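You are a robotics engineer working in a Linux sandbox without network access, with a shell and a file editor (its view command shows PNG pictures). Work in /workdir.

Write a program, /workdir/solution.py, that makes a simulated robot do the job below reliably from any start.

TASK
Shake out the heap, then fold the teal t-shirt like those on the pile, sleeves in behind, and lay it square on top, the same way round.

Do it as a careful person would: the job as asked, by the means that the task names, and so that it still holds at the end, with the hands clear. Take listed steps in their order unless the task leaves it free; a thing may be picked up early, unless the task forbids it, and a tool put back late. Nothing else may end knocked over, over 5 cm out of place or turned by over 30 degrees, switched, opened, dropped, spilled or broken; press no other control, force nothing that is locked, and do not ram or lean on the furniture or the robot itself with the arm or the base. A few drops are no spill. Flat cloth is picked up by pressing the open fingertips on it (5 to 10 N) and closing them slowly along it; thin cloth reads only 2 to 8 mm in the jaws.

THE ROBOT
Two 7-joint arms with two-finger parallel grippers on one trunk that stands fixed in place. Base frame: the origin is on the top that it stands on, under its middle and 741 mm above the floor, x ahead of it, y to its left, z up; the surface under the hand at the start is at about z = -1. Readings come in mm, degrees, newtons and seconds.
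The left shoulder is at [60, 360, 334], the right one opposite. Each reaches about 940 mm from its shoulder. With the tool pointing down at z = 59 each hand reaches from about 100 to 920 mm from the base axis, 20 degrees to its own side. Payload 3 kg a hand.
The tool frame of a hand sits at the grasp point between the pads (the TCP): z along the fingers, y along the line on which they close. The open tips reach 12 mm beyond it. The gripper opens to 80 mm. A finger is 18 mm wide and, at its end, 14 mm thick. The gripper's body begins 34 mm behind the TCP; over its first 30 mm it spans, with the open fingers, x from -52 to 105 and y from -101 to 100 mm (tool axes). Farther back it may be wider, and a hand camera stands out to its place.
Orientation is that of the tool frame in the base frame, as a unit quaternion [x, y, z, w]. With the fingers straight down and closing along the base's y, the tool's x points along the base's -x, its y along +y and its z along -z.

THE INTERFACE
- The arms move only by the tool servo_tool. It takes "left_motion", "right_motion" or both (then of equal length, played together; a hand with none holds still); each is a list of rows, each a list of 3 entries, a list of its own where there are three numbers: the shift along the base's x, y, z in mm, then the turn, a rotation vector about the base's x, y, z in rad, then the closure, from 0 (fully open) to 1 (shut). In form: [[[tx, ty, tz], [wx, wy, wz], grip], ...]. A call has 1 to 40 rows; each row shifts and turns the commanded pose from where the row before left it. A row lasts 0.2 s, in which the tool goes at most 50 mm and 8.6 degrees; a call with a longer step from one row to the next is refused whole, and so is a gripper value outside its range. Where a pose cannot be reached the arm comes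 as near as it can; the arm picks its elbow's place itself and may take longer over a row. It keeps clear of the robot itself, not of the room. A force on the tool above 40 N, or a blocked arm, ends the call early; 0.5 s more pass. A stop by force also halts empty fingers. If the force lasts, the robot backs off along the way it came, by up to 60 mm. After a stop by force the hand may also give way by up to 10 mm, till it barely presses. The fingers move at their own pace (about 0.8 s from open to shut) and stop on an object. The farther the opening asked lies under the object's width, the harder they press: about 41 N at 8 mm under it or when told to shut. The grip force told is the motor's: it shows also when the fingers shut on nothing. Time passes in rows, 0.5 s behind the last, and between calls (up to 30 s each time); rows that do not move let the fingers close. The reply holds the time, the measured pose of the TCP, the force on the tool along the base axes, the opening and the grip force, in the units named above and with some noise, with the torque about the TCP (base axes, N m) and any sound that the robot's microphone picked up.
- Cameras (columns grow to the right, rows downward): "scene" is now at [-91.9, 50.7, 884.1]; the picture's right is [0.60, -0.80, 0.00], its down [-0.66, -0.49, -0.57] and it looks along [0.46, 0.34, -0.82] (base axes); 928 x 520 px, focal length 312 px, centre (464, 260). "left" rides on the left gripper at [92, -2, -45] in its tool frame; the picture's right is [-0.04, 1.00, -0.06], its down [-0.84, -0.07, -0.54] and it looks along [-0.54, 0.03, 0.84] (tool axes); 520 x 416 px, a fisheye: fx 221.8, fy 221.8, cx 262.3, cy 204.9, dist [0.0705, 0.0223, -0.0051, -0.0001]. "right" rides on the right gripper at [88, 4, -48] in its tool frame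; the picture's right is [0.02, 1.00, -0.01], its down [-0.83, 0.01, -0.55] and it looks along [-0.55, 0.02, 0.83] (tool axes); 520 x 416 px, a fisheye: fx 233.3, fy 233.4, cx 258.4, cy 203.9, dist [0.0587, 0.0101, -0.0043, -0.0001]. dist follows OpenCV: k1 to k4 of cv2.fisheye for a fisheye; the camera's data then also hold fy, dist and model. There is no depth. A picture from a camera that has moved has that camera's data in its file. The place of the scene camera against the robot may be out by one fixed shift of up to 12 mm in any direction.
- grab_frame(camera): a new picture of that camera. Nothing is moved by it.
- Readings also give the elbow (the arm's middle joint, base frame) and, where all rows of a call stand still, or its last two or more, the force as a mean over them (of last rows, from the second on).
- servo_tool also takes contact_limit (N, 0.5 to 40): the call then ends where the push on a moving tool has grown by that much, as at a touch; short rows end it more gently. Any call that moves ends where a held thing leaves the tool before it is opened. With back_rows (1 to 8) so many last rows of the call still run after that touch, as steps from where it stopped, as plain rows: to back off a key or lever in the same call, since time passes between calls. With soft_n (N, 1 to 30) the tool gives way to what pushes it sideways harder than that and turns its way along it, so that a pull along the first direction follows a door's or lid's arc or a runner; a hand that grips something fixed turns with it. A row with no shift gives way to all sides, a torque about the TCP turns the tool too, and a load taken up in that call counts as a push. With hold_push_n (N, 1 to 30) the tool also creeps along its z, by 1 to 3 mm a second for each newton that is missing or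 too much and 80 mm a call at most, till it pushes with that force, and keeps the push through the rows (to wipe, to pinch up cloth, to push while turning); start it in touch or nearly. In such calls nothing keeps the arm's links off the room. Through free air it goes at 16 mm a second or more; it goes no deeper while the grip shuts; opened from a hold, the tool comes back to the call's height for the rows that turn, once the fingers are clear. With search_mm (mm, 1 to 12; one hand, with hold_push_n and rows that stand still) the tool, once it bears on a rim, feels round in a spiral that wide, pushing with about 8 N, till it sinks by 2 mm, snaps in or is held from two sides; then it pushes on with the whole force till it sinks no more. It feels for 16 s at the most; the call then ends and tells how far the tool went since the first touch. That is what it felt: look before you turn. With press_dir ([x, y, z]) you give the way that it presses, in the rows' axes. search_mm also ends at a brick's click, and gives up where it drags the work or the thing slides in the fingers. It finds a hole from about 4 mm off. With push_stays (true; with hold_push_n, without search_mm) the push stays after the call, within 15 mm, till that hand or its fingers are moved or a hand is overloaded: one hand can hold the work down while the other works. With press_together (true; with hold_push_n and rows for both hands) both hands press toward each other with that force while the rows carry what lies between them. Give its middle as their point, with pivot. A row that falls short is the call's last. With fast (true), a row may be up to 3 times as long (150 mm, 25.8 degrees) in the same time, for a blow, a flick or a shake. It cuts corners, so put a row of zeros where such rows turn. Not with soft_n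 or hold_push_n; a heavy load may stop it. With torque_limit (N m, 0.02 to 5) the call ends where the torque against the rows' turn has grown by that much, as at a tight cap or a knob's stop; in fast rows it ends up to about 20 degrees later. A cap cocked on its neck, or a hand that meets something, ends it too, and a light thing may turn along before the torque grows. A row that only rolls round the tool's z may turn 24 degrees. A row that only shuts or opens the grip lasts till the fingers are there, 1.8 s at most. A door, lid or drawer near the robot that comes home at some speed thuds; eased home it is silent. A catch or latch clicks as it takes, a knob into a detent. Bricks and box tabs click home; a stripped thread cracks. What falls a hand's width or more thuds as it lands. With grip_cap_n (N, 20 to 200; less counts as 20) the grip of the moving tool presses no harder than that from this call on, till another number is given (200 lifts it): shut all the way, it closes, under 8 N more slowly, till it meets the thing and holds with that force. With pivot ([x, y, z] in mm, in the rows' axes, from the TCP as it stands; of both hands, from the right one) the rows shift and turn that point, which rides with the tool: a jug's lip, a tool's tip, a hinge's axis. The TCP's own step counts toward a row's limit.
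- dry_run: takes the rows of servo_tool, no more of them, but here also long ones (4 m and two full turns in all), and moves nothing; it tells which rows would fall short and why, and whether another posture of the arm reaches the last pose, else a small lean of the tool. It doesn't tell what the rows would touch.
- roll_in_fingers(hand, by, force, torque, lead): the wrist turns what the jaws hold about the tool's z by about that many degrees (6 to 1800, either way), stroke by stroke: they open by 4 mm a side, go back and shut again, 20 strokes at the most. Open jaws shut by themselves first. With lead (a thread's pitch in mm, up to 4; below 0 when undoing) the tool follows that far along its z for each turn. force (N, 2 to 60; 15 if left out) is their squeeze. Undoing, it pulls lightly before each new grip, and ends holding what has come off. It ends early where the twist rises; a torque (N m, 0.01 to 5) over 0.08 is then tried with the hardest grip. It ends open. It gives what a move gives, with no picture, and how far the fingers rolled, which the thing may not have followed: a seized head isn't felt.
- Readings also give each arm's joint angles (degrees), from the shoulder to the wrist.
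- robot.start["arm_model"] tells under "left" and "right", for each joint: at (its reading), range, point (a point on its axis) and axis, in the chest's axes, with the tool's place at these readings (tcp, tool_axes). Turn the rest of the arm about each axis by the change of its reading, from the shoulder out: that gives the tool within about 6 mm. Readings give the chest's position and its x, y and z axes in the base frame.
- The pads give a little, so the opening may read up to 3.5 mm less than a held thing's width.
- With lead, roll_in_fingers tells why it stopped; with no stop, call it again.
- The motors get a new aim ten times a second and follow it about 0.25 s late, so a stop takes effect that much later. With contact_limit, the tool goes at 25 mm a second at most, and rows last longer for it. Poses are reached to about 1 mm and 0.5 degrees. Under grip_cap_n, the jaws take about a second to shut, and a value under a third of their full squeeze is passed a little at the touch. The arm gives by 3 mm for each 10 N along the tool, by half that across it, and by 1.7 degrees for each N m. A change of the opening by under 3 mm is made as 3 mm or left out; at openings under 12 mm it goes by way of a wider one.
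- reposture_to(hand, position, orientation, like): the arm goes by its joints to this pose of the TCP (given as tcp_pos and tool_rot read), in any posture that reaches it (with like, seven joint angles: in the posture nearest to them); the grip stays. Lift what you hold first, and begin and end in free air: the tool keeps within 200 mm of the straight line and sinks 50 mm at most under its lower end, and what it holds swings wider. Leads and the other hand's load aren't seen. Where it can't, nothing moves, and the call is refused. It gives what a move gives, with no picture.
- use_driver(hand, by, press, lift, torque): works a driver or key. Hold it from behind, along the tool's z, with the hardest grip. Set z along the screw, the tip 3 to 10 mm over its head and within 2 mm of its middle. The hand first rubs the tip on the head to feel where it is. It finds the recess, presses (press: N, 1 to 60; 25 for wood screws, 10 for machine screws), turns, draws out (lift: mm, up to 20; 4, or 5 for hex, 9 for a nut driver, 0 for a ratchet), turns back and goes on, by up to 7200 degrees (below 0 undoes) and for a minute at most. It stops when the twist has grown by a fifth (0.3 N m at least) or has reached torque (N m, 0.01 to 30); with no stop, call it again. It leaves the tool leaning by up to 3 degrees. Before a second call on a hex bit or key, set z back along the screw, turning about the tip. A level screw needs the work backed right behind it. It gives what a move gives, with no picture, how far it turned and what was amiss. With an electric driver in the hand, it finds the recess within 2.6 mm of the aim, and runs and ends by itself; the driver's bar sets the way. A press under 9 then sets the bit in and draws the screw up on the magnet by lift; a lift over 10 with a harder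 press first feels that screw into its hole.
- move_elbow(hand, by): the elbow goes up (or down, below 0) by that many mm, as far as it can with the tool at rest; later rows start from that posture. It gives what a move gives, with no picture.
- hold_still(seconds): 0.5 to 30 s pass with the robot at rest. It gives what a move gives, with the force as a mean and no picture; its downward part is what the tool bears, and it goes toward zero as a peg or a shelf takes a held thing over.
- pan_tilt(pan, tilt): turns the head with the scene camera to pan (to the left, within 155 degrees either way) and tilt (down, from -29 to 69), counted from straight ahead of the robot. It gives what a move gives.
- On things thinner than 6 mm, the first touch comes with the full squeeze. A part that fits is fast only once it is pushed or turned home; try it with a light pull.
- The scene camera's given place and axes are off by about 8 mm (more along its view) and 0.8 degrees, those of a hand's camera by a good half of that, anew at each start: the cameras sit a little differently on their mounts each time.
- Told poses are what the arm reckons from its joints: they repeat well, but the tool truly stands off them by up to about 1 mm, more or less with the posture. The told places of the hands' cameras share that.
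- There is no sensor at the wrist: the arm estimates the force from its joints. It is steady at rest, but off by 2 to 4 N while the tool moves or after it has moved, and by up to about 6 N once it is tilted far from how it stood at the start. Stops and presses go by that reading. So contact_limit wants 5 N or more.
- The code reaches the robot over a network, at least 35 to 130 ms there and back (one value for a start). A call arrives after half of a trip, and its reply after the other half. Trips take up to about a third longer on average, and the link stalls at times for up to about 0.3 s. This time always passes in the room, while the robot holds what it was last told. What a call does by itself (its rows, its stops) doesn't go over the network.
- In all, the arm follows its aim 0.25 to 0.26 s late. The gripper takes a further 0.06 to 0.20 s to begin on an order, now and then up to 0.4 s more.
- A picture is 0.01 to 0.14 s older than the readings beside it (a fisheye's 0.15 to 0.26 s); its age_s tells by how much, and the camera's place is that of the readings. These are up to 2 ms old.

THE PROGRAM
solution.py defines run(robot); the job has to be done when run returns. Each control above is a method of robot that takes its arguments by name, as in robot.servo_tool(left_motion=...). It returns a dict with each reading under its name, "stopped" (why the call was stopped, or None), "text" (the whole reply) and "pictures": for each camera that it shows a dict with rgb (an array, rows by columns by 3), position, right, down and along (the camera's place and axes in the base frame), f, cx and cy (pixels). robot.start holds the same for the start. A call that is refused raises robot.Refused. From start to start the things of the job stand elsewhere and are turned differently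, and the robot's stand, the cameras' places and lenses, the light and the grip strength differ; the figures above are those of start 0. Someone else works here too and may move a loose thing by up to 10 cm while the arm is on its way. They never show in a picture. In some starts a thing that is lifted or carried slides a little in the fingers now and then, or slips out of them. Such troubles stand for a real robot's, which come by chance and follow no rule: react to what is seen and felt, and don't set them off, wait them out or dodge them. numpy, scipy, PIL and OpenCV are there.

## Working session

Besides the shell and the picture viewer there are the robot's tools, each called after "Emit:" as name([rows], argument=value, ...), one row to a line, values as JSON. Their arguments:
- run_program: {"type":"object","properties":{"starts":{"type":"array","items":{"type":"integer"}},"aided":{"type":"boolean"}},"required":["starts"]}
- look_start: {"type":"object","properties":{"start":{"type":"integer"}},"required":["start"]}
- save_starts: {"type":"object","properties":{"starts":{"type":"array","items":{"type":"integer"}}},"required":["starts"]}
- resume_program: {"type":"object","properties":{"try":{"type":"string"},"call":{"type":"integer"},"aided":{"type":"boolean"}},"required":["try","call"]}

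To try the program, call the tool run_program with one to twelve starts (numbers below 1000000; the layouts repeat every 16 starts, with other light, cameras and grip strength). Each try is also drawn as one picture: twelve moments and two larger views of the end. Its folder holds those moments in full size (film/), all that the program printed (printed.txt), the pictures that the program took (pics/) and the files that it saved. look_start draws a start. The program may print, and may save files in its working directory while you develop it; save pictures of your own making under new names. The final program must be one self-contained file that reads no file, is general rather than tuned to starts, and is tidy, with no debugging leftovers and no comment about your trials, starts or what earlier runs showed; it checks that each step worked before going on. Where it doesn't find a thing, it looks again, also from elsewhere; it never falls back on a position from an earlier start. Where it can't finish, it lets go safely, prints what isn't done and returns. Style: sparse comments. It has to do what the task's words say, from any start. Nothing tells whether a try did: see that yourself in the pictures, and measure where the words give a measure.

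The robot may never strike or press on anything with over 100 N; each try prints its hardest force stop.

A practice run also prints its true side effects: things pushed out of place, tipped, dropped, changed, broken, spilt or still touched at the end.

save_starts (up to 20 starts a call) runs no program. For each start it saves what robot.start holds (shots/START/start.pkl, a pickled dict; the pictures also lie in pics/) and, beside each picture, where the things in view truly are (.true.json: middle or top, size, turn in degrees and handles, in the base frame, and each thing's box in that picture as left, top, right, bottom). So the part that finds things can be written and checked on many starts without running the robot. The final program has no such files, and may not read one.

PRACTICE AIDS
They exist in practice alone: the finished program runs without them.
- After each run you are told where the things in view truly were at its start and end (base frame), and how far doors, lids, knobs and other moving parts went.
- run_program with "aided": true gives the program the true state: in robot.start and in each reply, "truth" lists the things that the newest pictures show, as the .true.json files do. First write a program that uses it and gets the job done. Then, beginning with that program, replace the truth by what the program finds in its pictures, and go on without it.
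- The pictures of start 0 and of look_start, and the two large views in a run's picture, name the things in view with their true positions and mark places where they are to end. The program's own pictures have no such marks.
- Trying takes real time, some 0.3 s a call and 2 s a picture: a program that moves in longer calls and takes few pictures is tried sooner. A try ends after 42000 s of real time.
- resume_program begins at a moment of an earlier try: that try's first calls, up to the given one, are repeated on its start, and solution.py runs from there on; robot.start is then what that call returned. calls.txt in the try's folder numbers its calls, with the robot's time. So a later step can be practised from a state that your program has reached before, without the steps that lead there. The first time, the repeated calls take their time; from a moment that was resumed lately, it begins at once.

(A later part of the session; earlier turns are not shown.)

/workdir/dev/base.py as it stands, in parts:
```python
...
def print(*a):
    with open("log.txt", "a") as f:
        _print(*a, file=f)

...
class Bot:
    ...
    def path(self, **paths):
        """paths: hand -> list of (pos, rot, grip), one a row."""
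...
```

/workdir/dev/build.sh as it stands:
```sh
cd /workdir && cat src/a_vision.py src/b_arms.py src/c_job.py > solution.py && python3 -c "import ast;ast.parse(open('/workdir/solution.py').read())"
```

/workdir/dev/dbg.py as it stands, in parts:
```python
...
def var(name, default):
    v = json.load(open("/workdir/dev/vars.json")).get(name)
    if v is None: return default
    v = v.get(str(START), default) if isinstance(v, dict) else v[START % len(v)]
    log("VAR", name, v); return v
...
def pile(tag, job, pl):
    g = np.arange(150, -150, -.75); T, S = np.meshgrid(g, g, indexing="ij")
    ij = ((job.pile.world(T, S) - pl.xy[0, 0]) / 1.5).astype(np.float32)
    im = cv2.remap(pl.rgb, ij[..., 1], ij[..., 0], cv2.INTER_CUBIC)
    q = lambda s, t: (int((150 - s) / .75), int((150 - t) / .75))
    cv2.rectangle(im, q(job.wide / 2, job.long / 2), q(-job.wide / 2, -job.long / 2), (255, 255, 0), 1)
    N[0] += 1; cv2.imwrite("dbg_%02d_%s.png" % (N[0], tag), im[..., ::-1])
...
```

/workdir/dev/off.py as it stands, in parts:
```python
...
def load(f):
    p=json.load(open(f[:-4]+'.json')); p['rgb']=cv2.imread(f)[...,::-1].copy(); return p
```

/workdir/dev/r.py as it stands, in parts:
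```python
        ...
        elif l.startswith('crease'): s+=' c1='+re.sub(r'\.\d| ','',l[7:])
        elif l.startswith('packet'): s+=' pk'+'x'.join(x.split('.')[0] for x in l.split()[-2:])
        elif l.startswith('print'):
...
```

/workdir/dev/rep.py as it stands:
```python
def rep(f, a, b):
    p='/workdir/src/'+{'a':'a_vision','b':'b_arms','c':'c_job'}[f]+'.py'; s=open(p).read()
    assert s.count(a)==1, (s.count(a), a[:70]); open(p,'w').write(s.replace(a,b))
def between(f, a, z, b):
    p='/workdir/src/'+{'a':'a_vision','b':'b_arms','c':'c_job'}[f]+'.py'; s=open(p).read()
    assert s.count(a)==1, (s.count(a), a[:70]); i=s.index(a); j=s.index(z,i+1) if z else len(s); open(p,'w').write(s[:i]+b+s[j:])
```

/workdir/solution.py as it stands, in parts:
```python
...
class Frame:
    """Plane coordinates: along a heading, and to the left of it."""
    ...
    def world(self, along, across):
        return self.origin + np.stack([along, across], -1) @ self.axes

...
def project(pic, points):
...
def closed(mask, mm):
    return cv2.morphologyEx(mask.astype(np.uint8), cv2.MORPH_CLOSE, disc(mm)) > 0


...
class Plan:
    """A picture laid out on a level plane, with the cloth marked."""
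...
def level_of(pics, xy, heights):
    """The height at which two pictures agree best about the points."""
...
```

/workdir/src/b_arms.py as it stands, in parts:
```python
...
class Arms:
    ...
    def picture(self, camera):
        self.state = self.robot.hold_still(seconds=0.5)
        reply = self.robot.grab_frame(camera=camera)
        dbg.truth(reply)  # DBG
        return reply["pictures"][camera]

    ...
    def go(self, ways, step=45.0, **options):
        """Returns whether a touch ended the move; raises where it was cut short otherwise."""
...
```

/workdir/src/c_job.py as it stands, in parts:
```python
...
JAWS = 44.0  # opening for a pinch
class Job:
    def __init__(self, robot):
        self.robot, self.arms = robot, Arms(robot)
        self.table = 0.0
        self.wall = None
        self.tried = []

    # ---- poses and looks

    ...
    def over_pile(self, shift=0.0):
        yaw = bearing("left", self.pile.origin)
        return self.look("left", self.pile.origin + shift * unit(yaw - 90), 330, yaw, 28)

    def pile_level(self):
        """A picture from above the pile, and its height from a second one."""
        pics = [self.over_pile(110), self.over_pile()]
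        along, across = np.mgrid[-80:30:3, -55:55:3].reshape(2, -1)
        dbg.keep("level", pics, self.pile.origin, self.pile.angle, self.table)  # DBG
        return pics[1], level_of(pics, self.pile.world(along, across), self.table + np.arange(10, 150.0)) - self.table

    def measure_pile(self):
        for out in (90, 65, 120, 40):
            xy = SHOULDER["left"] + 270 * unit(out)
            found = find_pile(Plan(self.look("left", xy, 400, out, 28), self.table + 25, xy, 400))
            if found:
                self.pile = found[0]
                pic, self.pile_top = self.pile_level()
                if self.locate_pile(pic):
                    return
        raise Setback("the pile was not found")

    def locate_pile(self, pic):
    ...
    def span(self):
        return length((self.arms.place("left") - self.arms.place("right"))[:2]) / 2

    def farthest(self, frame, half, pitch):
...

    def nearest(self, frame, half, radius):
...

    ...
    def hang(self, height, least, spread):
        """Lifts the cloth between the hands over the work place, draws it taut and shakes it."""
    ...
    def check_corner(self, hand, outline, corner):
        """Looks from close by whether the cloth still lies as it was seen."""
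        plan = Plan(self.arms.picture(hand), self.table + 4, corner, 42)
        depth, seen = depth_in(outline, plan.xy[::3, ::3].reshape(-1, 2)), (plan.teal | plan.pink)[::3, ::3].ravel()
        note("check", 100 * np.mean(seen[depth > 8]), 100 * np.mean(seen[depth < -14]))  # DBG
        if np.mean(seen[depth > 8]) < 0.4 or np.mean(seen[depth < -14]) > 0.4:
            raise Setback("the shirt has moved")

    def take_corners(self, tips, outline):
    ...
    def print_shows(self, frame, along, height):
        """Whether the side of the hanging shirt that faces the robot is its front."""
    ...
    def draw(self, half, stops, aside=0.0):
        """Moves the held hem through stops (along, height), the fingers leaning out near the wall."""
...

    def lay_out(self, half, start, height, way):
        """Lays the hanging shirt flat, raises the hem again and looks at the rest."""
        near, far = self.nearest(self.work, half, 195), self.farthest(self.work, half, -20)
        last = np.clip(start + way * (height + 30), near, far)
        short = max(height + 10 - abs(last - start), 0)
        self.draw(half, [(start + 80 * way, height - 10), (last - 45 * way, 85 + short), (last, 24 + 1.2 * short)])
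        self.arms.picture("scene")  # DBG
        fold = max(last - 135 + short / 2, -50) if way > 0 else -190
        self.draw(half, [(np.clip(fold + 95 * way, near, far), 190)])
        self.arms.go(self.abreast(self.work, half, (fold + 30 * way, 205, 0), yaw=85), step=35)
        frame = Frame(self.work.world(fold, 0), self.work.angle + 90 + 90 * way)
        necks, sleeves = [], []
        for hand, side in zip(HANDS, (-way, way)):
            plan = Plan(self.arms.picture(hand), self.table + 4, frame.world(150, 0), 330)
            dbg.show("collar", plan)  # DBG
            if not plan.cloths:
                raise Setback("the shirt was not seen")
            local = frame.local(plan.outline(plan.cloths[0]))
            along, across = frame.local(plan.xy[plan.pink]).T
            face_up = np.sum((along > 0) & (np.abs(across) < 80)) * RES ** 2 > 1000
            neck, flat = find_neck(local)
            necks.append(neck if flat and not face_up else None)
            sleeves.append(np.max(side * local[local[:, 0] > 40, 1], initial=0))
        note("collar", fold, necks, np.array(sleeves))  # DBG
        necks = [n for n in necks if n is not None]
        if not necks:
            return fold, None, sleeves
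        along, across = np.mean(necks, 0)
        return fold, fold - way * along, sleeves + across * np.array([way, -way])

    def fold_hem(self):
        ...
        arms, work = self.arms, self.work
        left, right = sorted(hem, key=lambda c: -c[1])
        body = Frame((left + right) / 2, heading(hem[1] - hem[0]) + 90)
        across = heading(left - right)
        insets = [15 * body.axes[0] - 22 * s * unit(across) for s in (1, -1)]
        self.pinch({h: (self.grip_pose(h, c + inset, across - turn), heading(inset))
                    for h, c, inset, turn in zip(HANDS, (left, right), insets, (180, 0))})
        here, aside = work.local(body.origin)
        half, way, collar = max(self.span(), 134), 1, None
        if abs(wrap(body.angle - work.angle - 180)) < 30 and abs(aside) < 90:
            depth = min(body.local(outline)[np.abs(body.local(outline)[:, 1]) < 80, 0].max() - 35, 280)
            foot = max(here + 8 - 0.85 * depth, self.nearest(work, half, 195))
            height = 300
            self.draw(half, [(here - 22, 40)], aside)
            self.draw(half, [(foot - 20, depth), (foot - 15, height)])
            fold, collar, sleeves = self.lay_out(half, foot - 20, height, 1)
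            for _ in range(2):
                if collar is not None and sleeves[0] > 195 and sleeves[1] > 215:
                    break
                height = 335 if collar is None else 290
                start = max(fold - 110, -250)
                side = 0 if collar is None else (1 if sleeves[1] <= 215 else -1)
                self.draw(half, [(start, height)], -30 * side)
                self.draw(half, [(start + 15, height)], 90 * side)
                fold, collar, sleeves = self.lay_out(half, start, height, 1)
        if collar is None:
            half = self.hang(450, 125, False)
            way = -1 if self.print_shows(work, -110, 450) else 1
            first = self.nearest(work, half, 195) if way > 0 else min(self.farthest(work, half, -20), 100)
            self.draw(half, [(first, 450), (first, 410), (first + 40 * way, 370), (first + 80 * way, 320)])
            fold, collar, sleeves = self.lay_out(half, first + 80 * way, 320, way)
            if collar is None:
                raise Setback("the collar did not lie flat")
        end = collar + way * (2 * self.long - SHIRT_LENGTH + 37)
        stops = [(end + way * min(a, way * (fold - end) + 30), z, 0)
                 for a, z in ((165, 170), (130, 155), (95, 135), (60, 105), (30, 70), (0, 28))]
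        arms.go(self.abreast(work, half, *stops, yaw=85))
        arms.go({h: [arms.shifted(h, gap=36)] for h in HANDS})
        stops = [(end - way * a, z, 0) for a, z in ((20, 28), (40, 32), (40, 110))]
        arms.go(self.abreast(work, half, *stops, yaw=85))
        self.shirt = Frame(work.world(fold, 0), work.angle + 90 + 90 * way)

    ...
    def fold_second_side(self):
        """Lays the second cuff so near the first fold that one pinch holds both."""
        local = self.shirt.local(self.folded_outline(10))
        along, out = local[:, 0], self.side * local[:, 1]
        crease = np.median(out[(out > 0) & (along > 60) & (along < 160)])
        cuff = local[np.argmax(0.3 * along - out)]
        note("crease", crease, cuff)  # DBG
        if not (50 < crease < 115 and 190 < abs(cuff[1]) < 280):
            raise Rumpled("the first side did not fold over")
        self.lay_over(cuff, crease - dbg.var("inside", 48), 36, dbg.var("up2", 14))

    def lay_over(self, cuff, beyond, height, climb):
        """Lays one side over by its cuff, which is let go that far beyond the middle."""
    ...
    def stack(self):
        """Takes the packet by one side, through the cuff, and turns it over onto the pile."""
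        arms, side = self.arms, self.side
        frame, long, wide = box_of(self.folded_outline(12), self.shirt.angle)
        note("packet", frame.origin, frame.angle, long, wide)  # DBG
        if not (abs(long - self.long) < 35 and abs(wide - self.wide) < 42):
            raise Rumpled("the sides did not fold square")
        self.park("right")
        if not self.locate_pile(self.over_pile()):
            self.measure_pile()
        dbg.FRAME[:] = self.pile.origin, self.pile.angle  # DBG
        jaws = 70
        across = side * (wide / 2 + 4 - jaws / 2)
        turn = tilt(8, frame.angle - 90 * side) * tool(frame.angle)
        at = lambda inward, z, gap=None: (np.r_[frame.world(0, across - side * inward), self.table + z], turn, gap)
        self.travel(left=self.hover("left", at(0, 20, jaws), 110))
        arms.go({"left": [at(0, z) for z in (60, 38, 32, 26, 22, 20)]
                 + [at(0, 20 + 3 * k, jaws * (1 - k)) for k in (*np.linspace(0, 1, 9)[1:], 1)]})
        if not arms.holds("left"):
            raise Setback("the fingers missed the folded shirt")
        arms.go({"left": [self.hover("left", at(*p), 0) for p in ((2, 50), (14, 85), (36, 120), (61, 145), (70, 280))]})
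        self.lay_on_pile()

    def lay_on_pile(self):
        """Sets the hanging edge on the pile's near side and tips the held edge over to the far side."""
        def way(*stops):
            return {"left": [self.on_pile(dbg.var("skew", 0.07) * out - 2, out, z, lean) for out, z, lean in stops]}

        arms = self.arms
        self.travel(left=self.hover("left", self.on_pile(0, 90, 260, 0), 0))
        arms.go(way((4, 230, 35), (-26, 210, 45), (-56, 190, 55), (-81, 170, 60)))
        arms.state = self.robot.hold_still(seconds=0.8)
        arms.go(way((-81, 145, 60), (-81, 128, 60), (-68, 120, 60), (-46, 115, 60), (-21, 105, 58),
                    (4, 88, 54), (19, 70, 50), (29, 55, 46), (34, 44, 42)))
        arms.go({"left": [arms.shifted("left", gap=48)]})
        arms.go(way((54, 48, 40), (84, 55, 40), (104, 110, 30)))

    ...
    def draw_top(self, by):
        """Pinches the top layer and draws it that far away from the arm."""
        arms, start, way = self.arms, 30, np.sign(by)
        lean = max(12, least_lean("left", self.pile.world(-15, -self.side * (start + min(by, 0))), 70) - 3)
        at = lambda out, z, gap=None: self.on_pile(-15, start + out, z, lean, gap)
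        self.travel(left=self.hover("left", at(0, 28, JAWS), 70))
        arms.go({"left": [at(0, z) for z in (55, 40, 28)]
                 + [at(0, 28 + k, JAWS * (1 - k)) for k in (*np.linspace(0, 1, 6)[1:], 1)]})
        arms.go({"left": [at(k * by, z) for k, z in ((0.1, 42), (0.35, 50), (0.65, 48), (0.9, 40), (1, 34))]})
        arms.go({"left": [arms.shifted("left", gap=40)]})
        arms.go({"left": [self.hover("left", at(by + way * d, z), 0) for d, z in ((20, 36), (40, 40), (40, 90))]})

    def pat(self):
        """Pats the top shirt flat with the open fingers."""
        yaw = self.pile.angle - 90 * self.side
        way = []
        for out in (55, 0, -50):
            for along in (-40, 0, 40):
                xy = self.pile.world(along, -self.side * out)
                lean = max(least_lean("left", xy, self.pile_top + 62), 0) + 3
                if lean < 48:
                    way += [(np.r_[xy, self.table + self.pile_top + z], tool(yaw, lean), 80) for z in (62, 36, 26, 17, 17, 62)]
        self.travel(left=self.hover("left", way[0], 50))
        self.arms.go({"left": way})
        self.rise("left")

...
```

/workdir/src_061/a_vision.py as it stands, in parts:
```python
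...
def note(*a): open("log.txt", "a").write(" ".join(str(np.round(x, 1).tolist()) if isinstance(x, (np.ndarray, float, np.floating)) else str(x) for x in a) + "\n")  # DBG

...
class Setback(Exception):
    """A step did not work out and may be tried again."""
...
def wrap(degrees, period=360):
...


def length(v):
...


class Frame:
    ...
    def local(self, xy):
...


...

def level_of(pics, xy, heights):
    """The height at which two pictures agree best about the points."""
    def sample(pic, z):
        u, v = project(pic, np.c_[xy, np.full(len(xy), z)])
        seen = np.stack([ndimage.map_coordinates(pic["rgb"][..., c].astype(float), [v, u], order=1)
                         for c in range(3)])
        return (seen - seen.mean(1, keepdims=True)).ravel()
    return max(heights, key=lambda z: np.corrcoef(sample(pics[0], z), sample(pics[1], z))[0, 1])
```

```bash
cd /workdir && cat > /tmp/t.py <<'EOF'
import sys,glob,pickle; sys.path.insert(0,'/workdir')
import numpy as np, cv2
import solution as S
ims=[]
for f in sorted(glob.glob('/workdir/runs/062*/keep*level.pkl')):
    pics,o,a,table=pickle.load(open(f,'rb')); P=S.Frame(o,a)
    al,ac=np.mgrid[-80:30:3,-55:55:3].reshape(2,-1)
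    top=S.level_of(pics,P.world(al,ac),table+np.arange(10,150.))-table
    al,ac=np.mgrid[-200:200:2,-190:190:2].reshape(2,-1)
    ring=(np.abs(al)>125)|(np.abs(ac)>115)
    xy=P.world(al,ac)[ring]
    out=[]
    def sample(pic,z,xy):
        u,v=S.project(pic,np.c_[xy,np.full(len(xy),z)])
        g=pic['rgb'].astype(np.float32).mean(2); g=cv2.GaussianBlur(g,(0,0),1)-cv2.GaussianBlur(g,(0,0),3)
        return np.tanh(S.ndimage.map_coordinates(g,[v,u],order=1))
    zs=np.arange(-20,25.)
    c=[np.corrcoef(sample(pics[0],table+z,xy),sample(pics[1],table+z,xy))[0,1] for z in zs]
    z=zs[np.argmax(c)]
    print(f.split('/')[3],top,z,top-z,np.round(max(c),2))
    ims.append(np.hstack([p['rgb'] for p in pics]))
cv2.imwrite('/tmp/a.png',np.vstack(ims[:2])[...,::-1])
EOF
python3 /tmp/t.py
```

```text
062_start69 29.0 0.0 29.0 0.37
062_start72 39.0 12.0 27.0 0.29
062_start73 30.0 6.0 24.0 0.31
062_start74 41.0 12.0 29.0 0.42
062_start75 38.0 11.0 27.0 0.43
062_start76 31.0 3.0 28.0 0.4
062_start77 37.0 9.0 28.0 0.38
062_start78 34.0 4.0 30.0 0.37
062_start79 25.0 -2.0 27.0 0.42
062_start80 33.0 8.0 25.0 0.34
062_start81 28.0 1.0 27.0 0.38
062_start82 29.0 0.0 29.0 0.25
```

View /tmp/a.png

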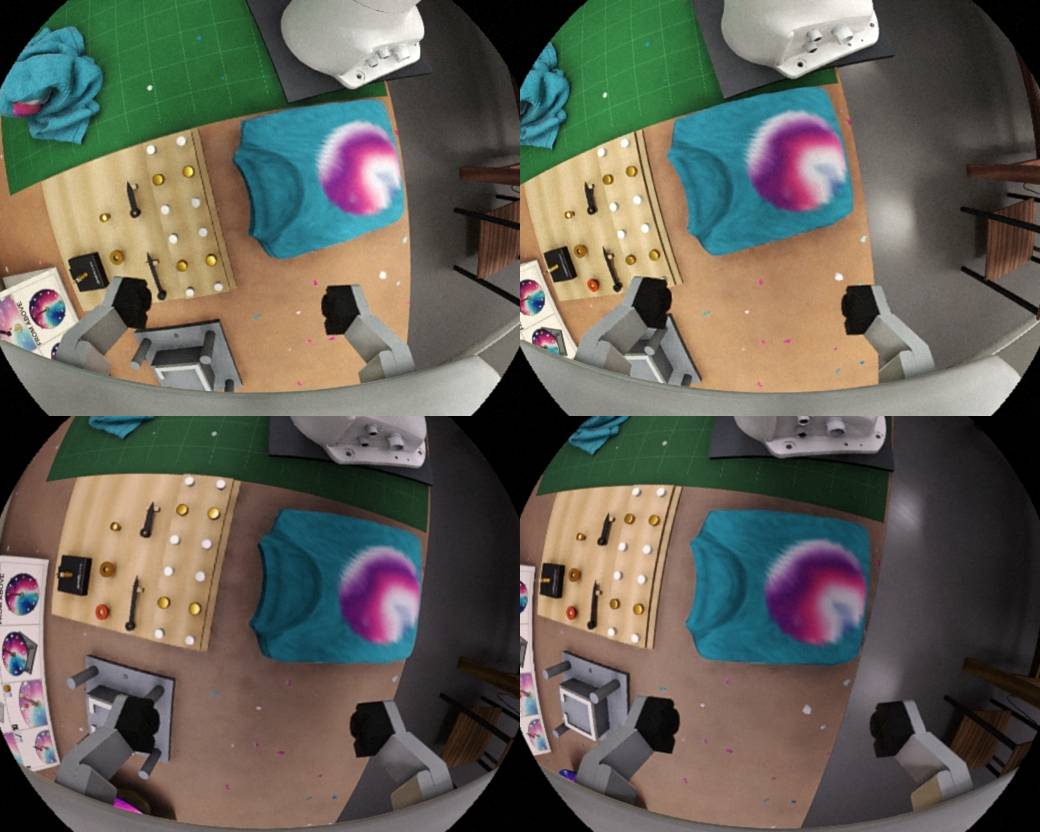

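```bash
cd /workdir && cat > /tmp/t.py <<'EOF'
import sys,glob,pickle; sys.path.insert(0,'/workdir')
import numpy as np, cv2
import solution as S
def level(pics,xy,zs):
    gs=[]
    for pic in pics:
        g=pic['rgb'].astype(np.float32).mean(2); gs.append(np.tanh(cv2.GaussianBlur(g,(0,0),1)-cv2.GaussianBlur(g,(0,0),3)))
    def agree(z):
        return np.corrcoef([S.ndimage.map_coordinates(g,S.project(p,np.c_[xy,np.full(len(xy),z)])[::-1],order=1) for g,p in zip(gs,pics)])[0,1]
    c=[agree(z) for z in zs]
    return zs[np.argmax(c)],max(c)
for f in sorted(glob.glob('/workdir/runs/062*/keep*level.pkl')):
    pics,o,a,table=pickle.load(open(f,'rb')); P=S.Frame(o,a)
    al,ac=np.mgrid[-80:30:3,-55:55:3].reshape(2,-1)
    top=S.level_of(pics,P.world(al,ac),table+np.arange(10,150.))-table
    al,ac=np.mgrid[-95:40:2,-70:70:2].reshape(2,-1)
    t2,c2=level(pics,P.world(al,ac),table+np.arange(0,150.)); t2-=table
    al,ac=np.mgrid[-120:120:2,-200:200:2].reshape(2,-1)
    z1,c1=level(pics,P.world(al,ac)[np.abs(ac)>112],table+np.arange(-20,25.)); z1-=table
    pl=S.Plan(pics[1],table,o,330)
    m=S.ndimage.binary_erosion(S.closed(pl.mat,15),iterations=4)
    z3,c3=level(pics,pl.xy[m],table+np.arange(-20,25.)) if m.sum()>100 else (np.nan,0); z3-=table
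    print(f.split('/')[3],'top %.0f hp %.0f(%.2f) sides %.0f(%.2f) mat %.0f(%.2f,%d) | %.0f %.0f %.0f %.0f'%(top,t2,c2,z1,c1,z3,c3,m.sum(),top-z1,top-z3,t2-z1,t2-z3))
EOF
python3 /tmp/t.py
```

```text
062_start69 top 29 hp 29(0.87) sides -4(0.45) mat -7(0.59,21920) | 33 36 33 36
062_start72 top 39 hp 39(0.82) sides 6(0.44) mat 6(0.54,17426) | 33 33 33 33
062_start73 top 30 hp 30(0.82) sides -3(0.40) mat -2(0.53,15877) | 33 32 33 32
062_start74 top 41 hp 41(0.89) sides 4(0.61) mat 8(0.67,15479) | 37 33 37 33
062_start75 top 38 hp 40(0.87) sides 5(0.64) mat 8(0.66,17768) | 33 30 35 32
062_start76 top 31 hp 33(0.91) sides -3(0.62) mat -2(0.80,19300) | 34 33 36 35
062_start77 top 37 hp 38(0.91) sides 3(0.60) mat 4(0.77,23389) | 34 33 35 34
062_start78 top 34 hp 34(0.90) sides 2(0.41) mat 0(0.62,14281) | 32 34 32 34
062_start79 top 25 hp 26(0.93) sides -8(0.51) mat -10(0.82,6350) | 33 35 34 36
062_start80 top 33 hp 35(0.84) sides 4(0.45) mat 1(0.58,13846) | 29 32 31 34
062_start81 top 28 hp 29(0.90) sides 2(0.43) mat -6(0.64,18977) | 26 34 27 35
062_start82 top 29 hp 30(0.78) sides -4(0.33) mat -6(0.38,19388) | 33 35 34 36
```

```bash
cd /workdir && python3 dev/r.py 057,058,059,060 | grep -v "^    print" | paste - - | cut -c1-230
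```

```text
== 0 semi=0 drag=300	    slv[-247,-256] neckhalved[483,44] c1=58 pk233x135
== 2 	    !!SETBACK the hem did not come free 
== 3 	    !!SETBACK the hem did not come free 
== 5 semi=70	    slv[-244,-238] neckhalved[493,19] c1=68 pk230x171
== 6 semi=0 drag=300	    slv[-240,-238] neckhalved[476,35] c1=60 pk181x115 !!SETBACK the sides did not fold square 
== 7 semi=45	    slv[-175,-178] neckhalved[527,131] c1=75 pk201x167
== 8 	    !!SETBACK the fingers closed on nothing 
== 9 semi=45	    slv[-236,-243] neckhalved[483,38] c1=58 pk227x169
== 10 semi=0 drag=320	    slv[-245,-241] neckhalved[466,18] c1=61 pk189x127
== 11 semi=70	    slv[-191,-186] neckhalved[508,106] c1=69 pk201x147
== 12 hem=[90,11,18] semi=325 stop=halved	    slv[-246,-245] neckhalved[485,33]
== 13 semi=45	    slv[-221,-220] neckhalved[504,32] c1=67 pk224x168
== 14 hem=[90,11,18] semi=365	    slv[-248,-256] neckhalved[470,26] !!SETBACK the shirt did not lie flat 
== 15 hem=[45,12,12] semi=325 stop=halved	    slv[-270,-278] neckhalved[439,41]
== 16 semi=0 drag=320	    slv[-243,-236] neckhalved[476,94] c1=66 pk220x161
== 17 hem=[45,12,12] semi=365 stop=halved	    slv[-267,-268] neckhalved[451,21]
== 18 hem=[90,11,18] semi=325 stop=halved	    slv[-257,-232] neckhalved[471,34]
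== 19 hem=[45,12,12] semi=345 stop=halved	    slv[-202,-206] neckhalved[516,40]
== 20 hem=[90,11,18] semi=365	    slv[-204,-214] neckhalved[506,-1] !!SETBACK the shirt did not lie flat 
== 21 hem=[45,12,12] semi=325 stop=halved	    slv[-222,-229] neckhalved[492,29]
== 22 hem=[90,11,18] semi=345 stop=halved	    slv[-218,-212] neckhalved[524,49]
== 23 hem=[45,12,12] semi=365 stop=halved	    slv[-250,-243] neckhalved[492,114]
== 24 semi=285 aside=0 pat=24	    slv[232,232] neck[216,3] c1=68 pk215x155
== 25 hem=[45,12,12] semi=345 stop=halved	    slv[-259,-269] neckhalved[447,36]
== 26 semi=312 aside=0 pat=16	    slv[245,219] neck[229,-8] c1=64 pk229x165
== 27 	    !!SETBACK the cloth slipped out of the fingers 
== 28 hem=[90,11,18] semi=345 stop=halved	    slv[-255,-250] neckhalved[478,31]
== 29 semi=312 aside=-30 pat=24	    slv[229,239] neck[214,2] c1=67 pk217x153
== 30 semi=285 aside=0 pat=16	    slv[240,241] neck[215,8] c1=72 pk214x169
== 31 semi=300 aside=-30 pat=16	    slv[223,243] neck[211,6] c1=64 pk216x170
== 32 semi=312 aside=0 pat=24	    slv[247,220] neck[220,-9] c1=63 pk223x154
== 33 semi=285 aside=-30 pat=24	    slv[243,235] neck[217,7] c1=64 pk218x165
== 34 semi=300 aside=0 pat=16	    slv[229,211] neck[227,3] c1=56 pk228x143
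== 35 semi=312 aside=-30 pat=16	    slv[217,242] neck[214,3] c1=64 pk216x156
== 37 semi=300 aside=-30 pat=24	    slv[241,240] neck[217,4] c1=76 pk219x173
== 52 semi=300 aside=0 pat=24	    slv[243,225] neck[219,7] c1=65 pk219x171
== 56 near=80 inside=48 up=4 jaws=70 shift=4	    chk76/0 slv[222,244] neck[229,7] c1=94[119,257] pk228x194
== 57 near=88 inside=54 up=4 jaws=76 shift=8	    chk82/0 slv[239,230] neck[219,1] c1=88[115,247] pk220x181
== 58 near=80 inside=48 up=14 jaws=70 shift=4	    chk82/0 slv[232,248] neck[214,3] c1=80[118,249] pk218x178
== 59 near=88 inside=48 up=14 jaws=70 shift=8	    chk100/0 slv[245,227] neck[224,-2] c1=101[125,244] pk221x187
== 60 near=80 inside=48 up=4 jaws=70 shift=4	    chk91/0 slv[216,250] neck[217,4] c1=82[109,248] pk221x168
== 61 near=88 inside=54 up=4 jaws=76 shift=8	    chk87/0 slv[248,226] neck[224,-10] c1=95[145,251] pk224x186
== 62 near=80 inside=48 up=14 jaws=70 shift=4	    chk96/0 slv[230,247] neck[214,10] c1=72[106,243] pk216x177
== 63 near=88 inside=48 up=14 jaws=70 shift=8	    chk96/0 slv[235,245] neck[217,10] c1=89[114,246] pk217x179
== 64 near=80 inside=48 up=4 jaws=70 shift=4	    chk85/0 slv[229,244] neck[217,1] c1=80[116,246] pk220x169
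== 65 near=88 inside=54 up=4 jaws=76 shift=8	    chk98/0 slv[233,240] neck[220,-1] c1=101[126,249] pk221x191
== 66 near=80 inside=48 up=14 jaws=70 shift=4	    chk100/0 slv[240,230] neck[218,4] c1=81[115,246] pk221x192
== 67 near=88 inside=48 up=14 jaws=70 shift=8	    chk85/0 slv[253,228] neck[217,0] c1=82[124,245] pk219x178
```

```bash
cd /workdir && cat > /tmp/e2.py <<'EOF'
import sys; sys.path.insert(0,'/workdir/dev')
from rep import *
between('a','def level_of(',None,'''def level_of(pics, xy, heights):
    """The height at which two pictures agree best about the points."""
    greys = [pic["rgb"].astype(np.float32).mean(2) for pic in pics]
    details = [np.tanh(cv2.GaussianBlur(g, (0, 0), 1) - cv2.GaussianBlur(g, (0, 0), 3)) for g in greys]

    def agreement(z):
        points = np.c_[xy, np.full(len(xy), z)]
        return np.corrcoef([ndimage.map_coordinates(detail, project(pic, points)[::-1], order=1)
                            for detail, pic in zip(details, pics)])[0, 1]
    return max(heights, key=agreement)
''')
between('c','    def pile_level(self):','    def measure_pile','''    def pile_level(self):
        """A picture from above the pile and, with a second one, its height over the mat."""
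        pics = [self.over_pile(110), self.over_pile()]
        plan = Plan(pics[1], self.table, self.pile.origin, 330)
        mat = plan.xy[ndimage.binary_erosion(closed(plan.mat, 15), iterations=4)]
        if len(mat) > 2000:
            error = level_of(pics, mat, self.table + np.arange(-16, 17)) - self.table
            pics = [dict(pic, position=np.subtract(pic["position"], (0, 0, error))) for pic in pics]
            note("error", error)  # DBG
        along, across = np.mgrid[-90:40:2, -65:65:2].reshape(2, -1)
        return pics[1], level_of(pics, self.pile.world(along, across), self.table + np.arange(10, 150)) - self.table

''')
rep('c','self.locate_pile(self.over_pile())','self.locate_pile(self.pile_level()[0])')
# heights -3
rep('c','''        arms.go(way((-81, 145, 60), (-81, 128, 60), (-68, 120, 60), (-46, 115, 60), (-21, 105, 58),
                    (4, 88, 54), (19, 70, 50), (29, 55, 46), (34, 44, 42)))''','''        arms.go(way((-81, 142, 60), (-81, 125, 60), (-68, 117, 60), (-46, 112, 60), (-21, 102, 58),
                    (4, 85, 54), (19, 67, 50), (29, 52, 46), (34, 41, 42)))''')
rep('c','way((54, 48, 40), (84, 55, 40), (104, 110, 30))','way((54, 45, 40), (84, 52, 40), (104, 110, 30))')
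rep('c','''at(0, 28, JAWS), 70))
        arms.go({"left": [at(0, z) for z in (55, 40, 28)]
                 + [at(0, 28 + k,''','''at(0, 25, JAWS), 70))
        arms.go({"left": [at(0, z) for z in (52, 37, 25)]
                 + [at(0, 25 + k,''')
rep('c','((0.1, 42), (0.35, 50), (0.65, 48), (0.9, 40), (1, 34))','((0.1, 39), (0.35, 47), (0.65, 45), (0.9, 37), (1, 31))')
rep('c','((20, 36), (40, 40), (40, 90))','((20, 33), (40, 37), (40, 90))')
rep('c','(62, 36, 26, 17, 17, 62)','(60, 33, 23, 14, 14, 60)')
rep('c','self.pile_top + 62)','self.pile_top + 60)')
# check_corner
rep('c','''        plan = Plan(self.arms.picture(hand), self.table + 4, corner, 42)
''','''        if any(length(corner - p) < 15 for p in self.doubted):
            return
        plan = Plan(self.arms.picture(hand), self.table + 4, corner, 42)
''')
rep('c','''        if np.mean(seen[depth > 8]) < 0.4 or np.mean(seen[depth < -14]) > 0.4:
''','''        if np.mean(seen[depth > 8]) < 0.4 or np.mean(seen[depth < -14]) > 0.4:
            self.doubted.append(corner)
''')
rep('c','''        self.tried = []

''','''        self.tried, self.doubted = [], []

''')
between('c','        half, way, collar = max(self.span(), 134), 1, None','        end = collar + way','''        half, way, collar = max(self.span(), 134), 1, None
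        if abs(wrap(body.angle - work.angle - 180)) < 30 and abs(aside) < 90 and not dbg.var("full", 0):
            depth = min(body.local(outline)[np.abs(body.local(outline)[:, 1]) < 80, 0].max() - 35, 280)
            foot = max(here + 8 - 0.85 * depth, self.nearest(work, half, 195))
            self.draw(half, [(here - 22, 40)], aside)
            self.draw(half, [(foot - 20, depth), (foot - 15, 300)])
            fold, collar, sleeve = self.lay_out(half, foot - 20, 300, 1)
        for least in (205, 200, 195):
            if collar is not None and sleeve > least:
                break
            half = self.hang(450, 125, False)
            way = -1 if self.print_shows(work, -110, 450) else 1
            first = self.nearest(work, half, 195) if way > 0 else min(self.farthest(work, half, -20), 100)
            self.draw(half, [(first, 450), (first, 410), (first + 40 * way, 370), (first + 80 * way, 320)])
            fold, collar, sleeve = self.lay_out(half, first + 80 * way, 320, way)
        if collar is None:
            raise Setback("the collar did not lie flat")
''')
rep('c','''            return fold, None, sleeves
''','''            return fold, None, 0
''')
rep('c','fold - way * along, sleeves + across * np.array([way, -way])','fold - way * along, min(sleeves + across * np.array([way, -way]))')
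rep('c','''        self.lay_over(cuff, crease - dbg.var("inside", 48), 36, dbg.var("up2", 14))
''','''        self.lay_over(cuff, crease - dbg.var("inside", 52), 36, dbg.var("up2", 14))
        self.girth = crease + abs(cuff[1]) - 10  # from the first fold round to the second cuff
''')
rep('c','''        jaws = 70
''','''        jaws = np.clip(2 * wide - self.girth + 24, dbg.var("minjaws", 46), 78)
        note("jaws", jaws)  # DBG
''')
EOF
python3 /tmp/e2.py; echo '{"setbacks":[4],"full":{"83":1,"84":1,"85":1,"86":1}}' > dev/vars.json; bash dev/build.sh; sed -i "s/        elif l.startswith('packet')/        elif l.startswith('jaws') or l.startswith('taut'): s+=' '+l.split('.')[0].replace(' ','')\n        elif l.startswith('packet')/" dev/r.py; python3 - <<'EOF'
for c1,cuff,w in [(94,257,194),(88,247,181),(80,249,178),(82,248,168),(72,243,177),(80,246,169),(81,246,192),(68,245,155)]:
    print(w, 2*w-(c1+cuff-10)+24)
EOF
```

```text
194 71
181 61
178 61
168 40
177 73
169 46
192 91
155 31
```

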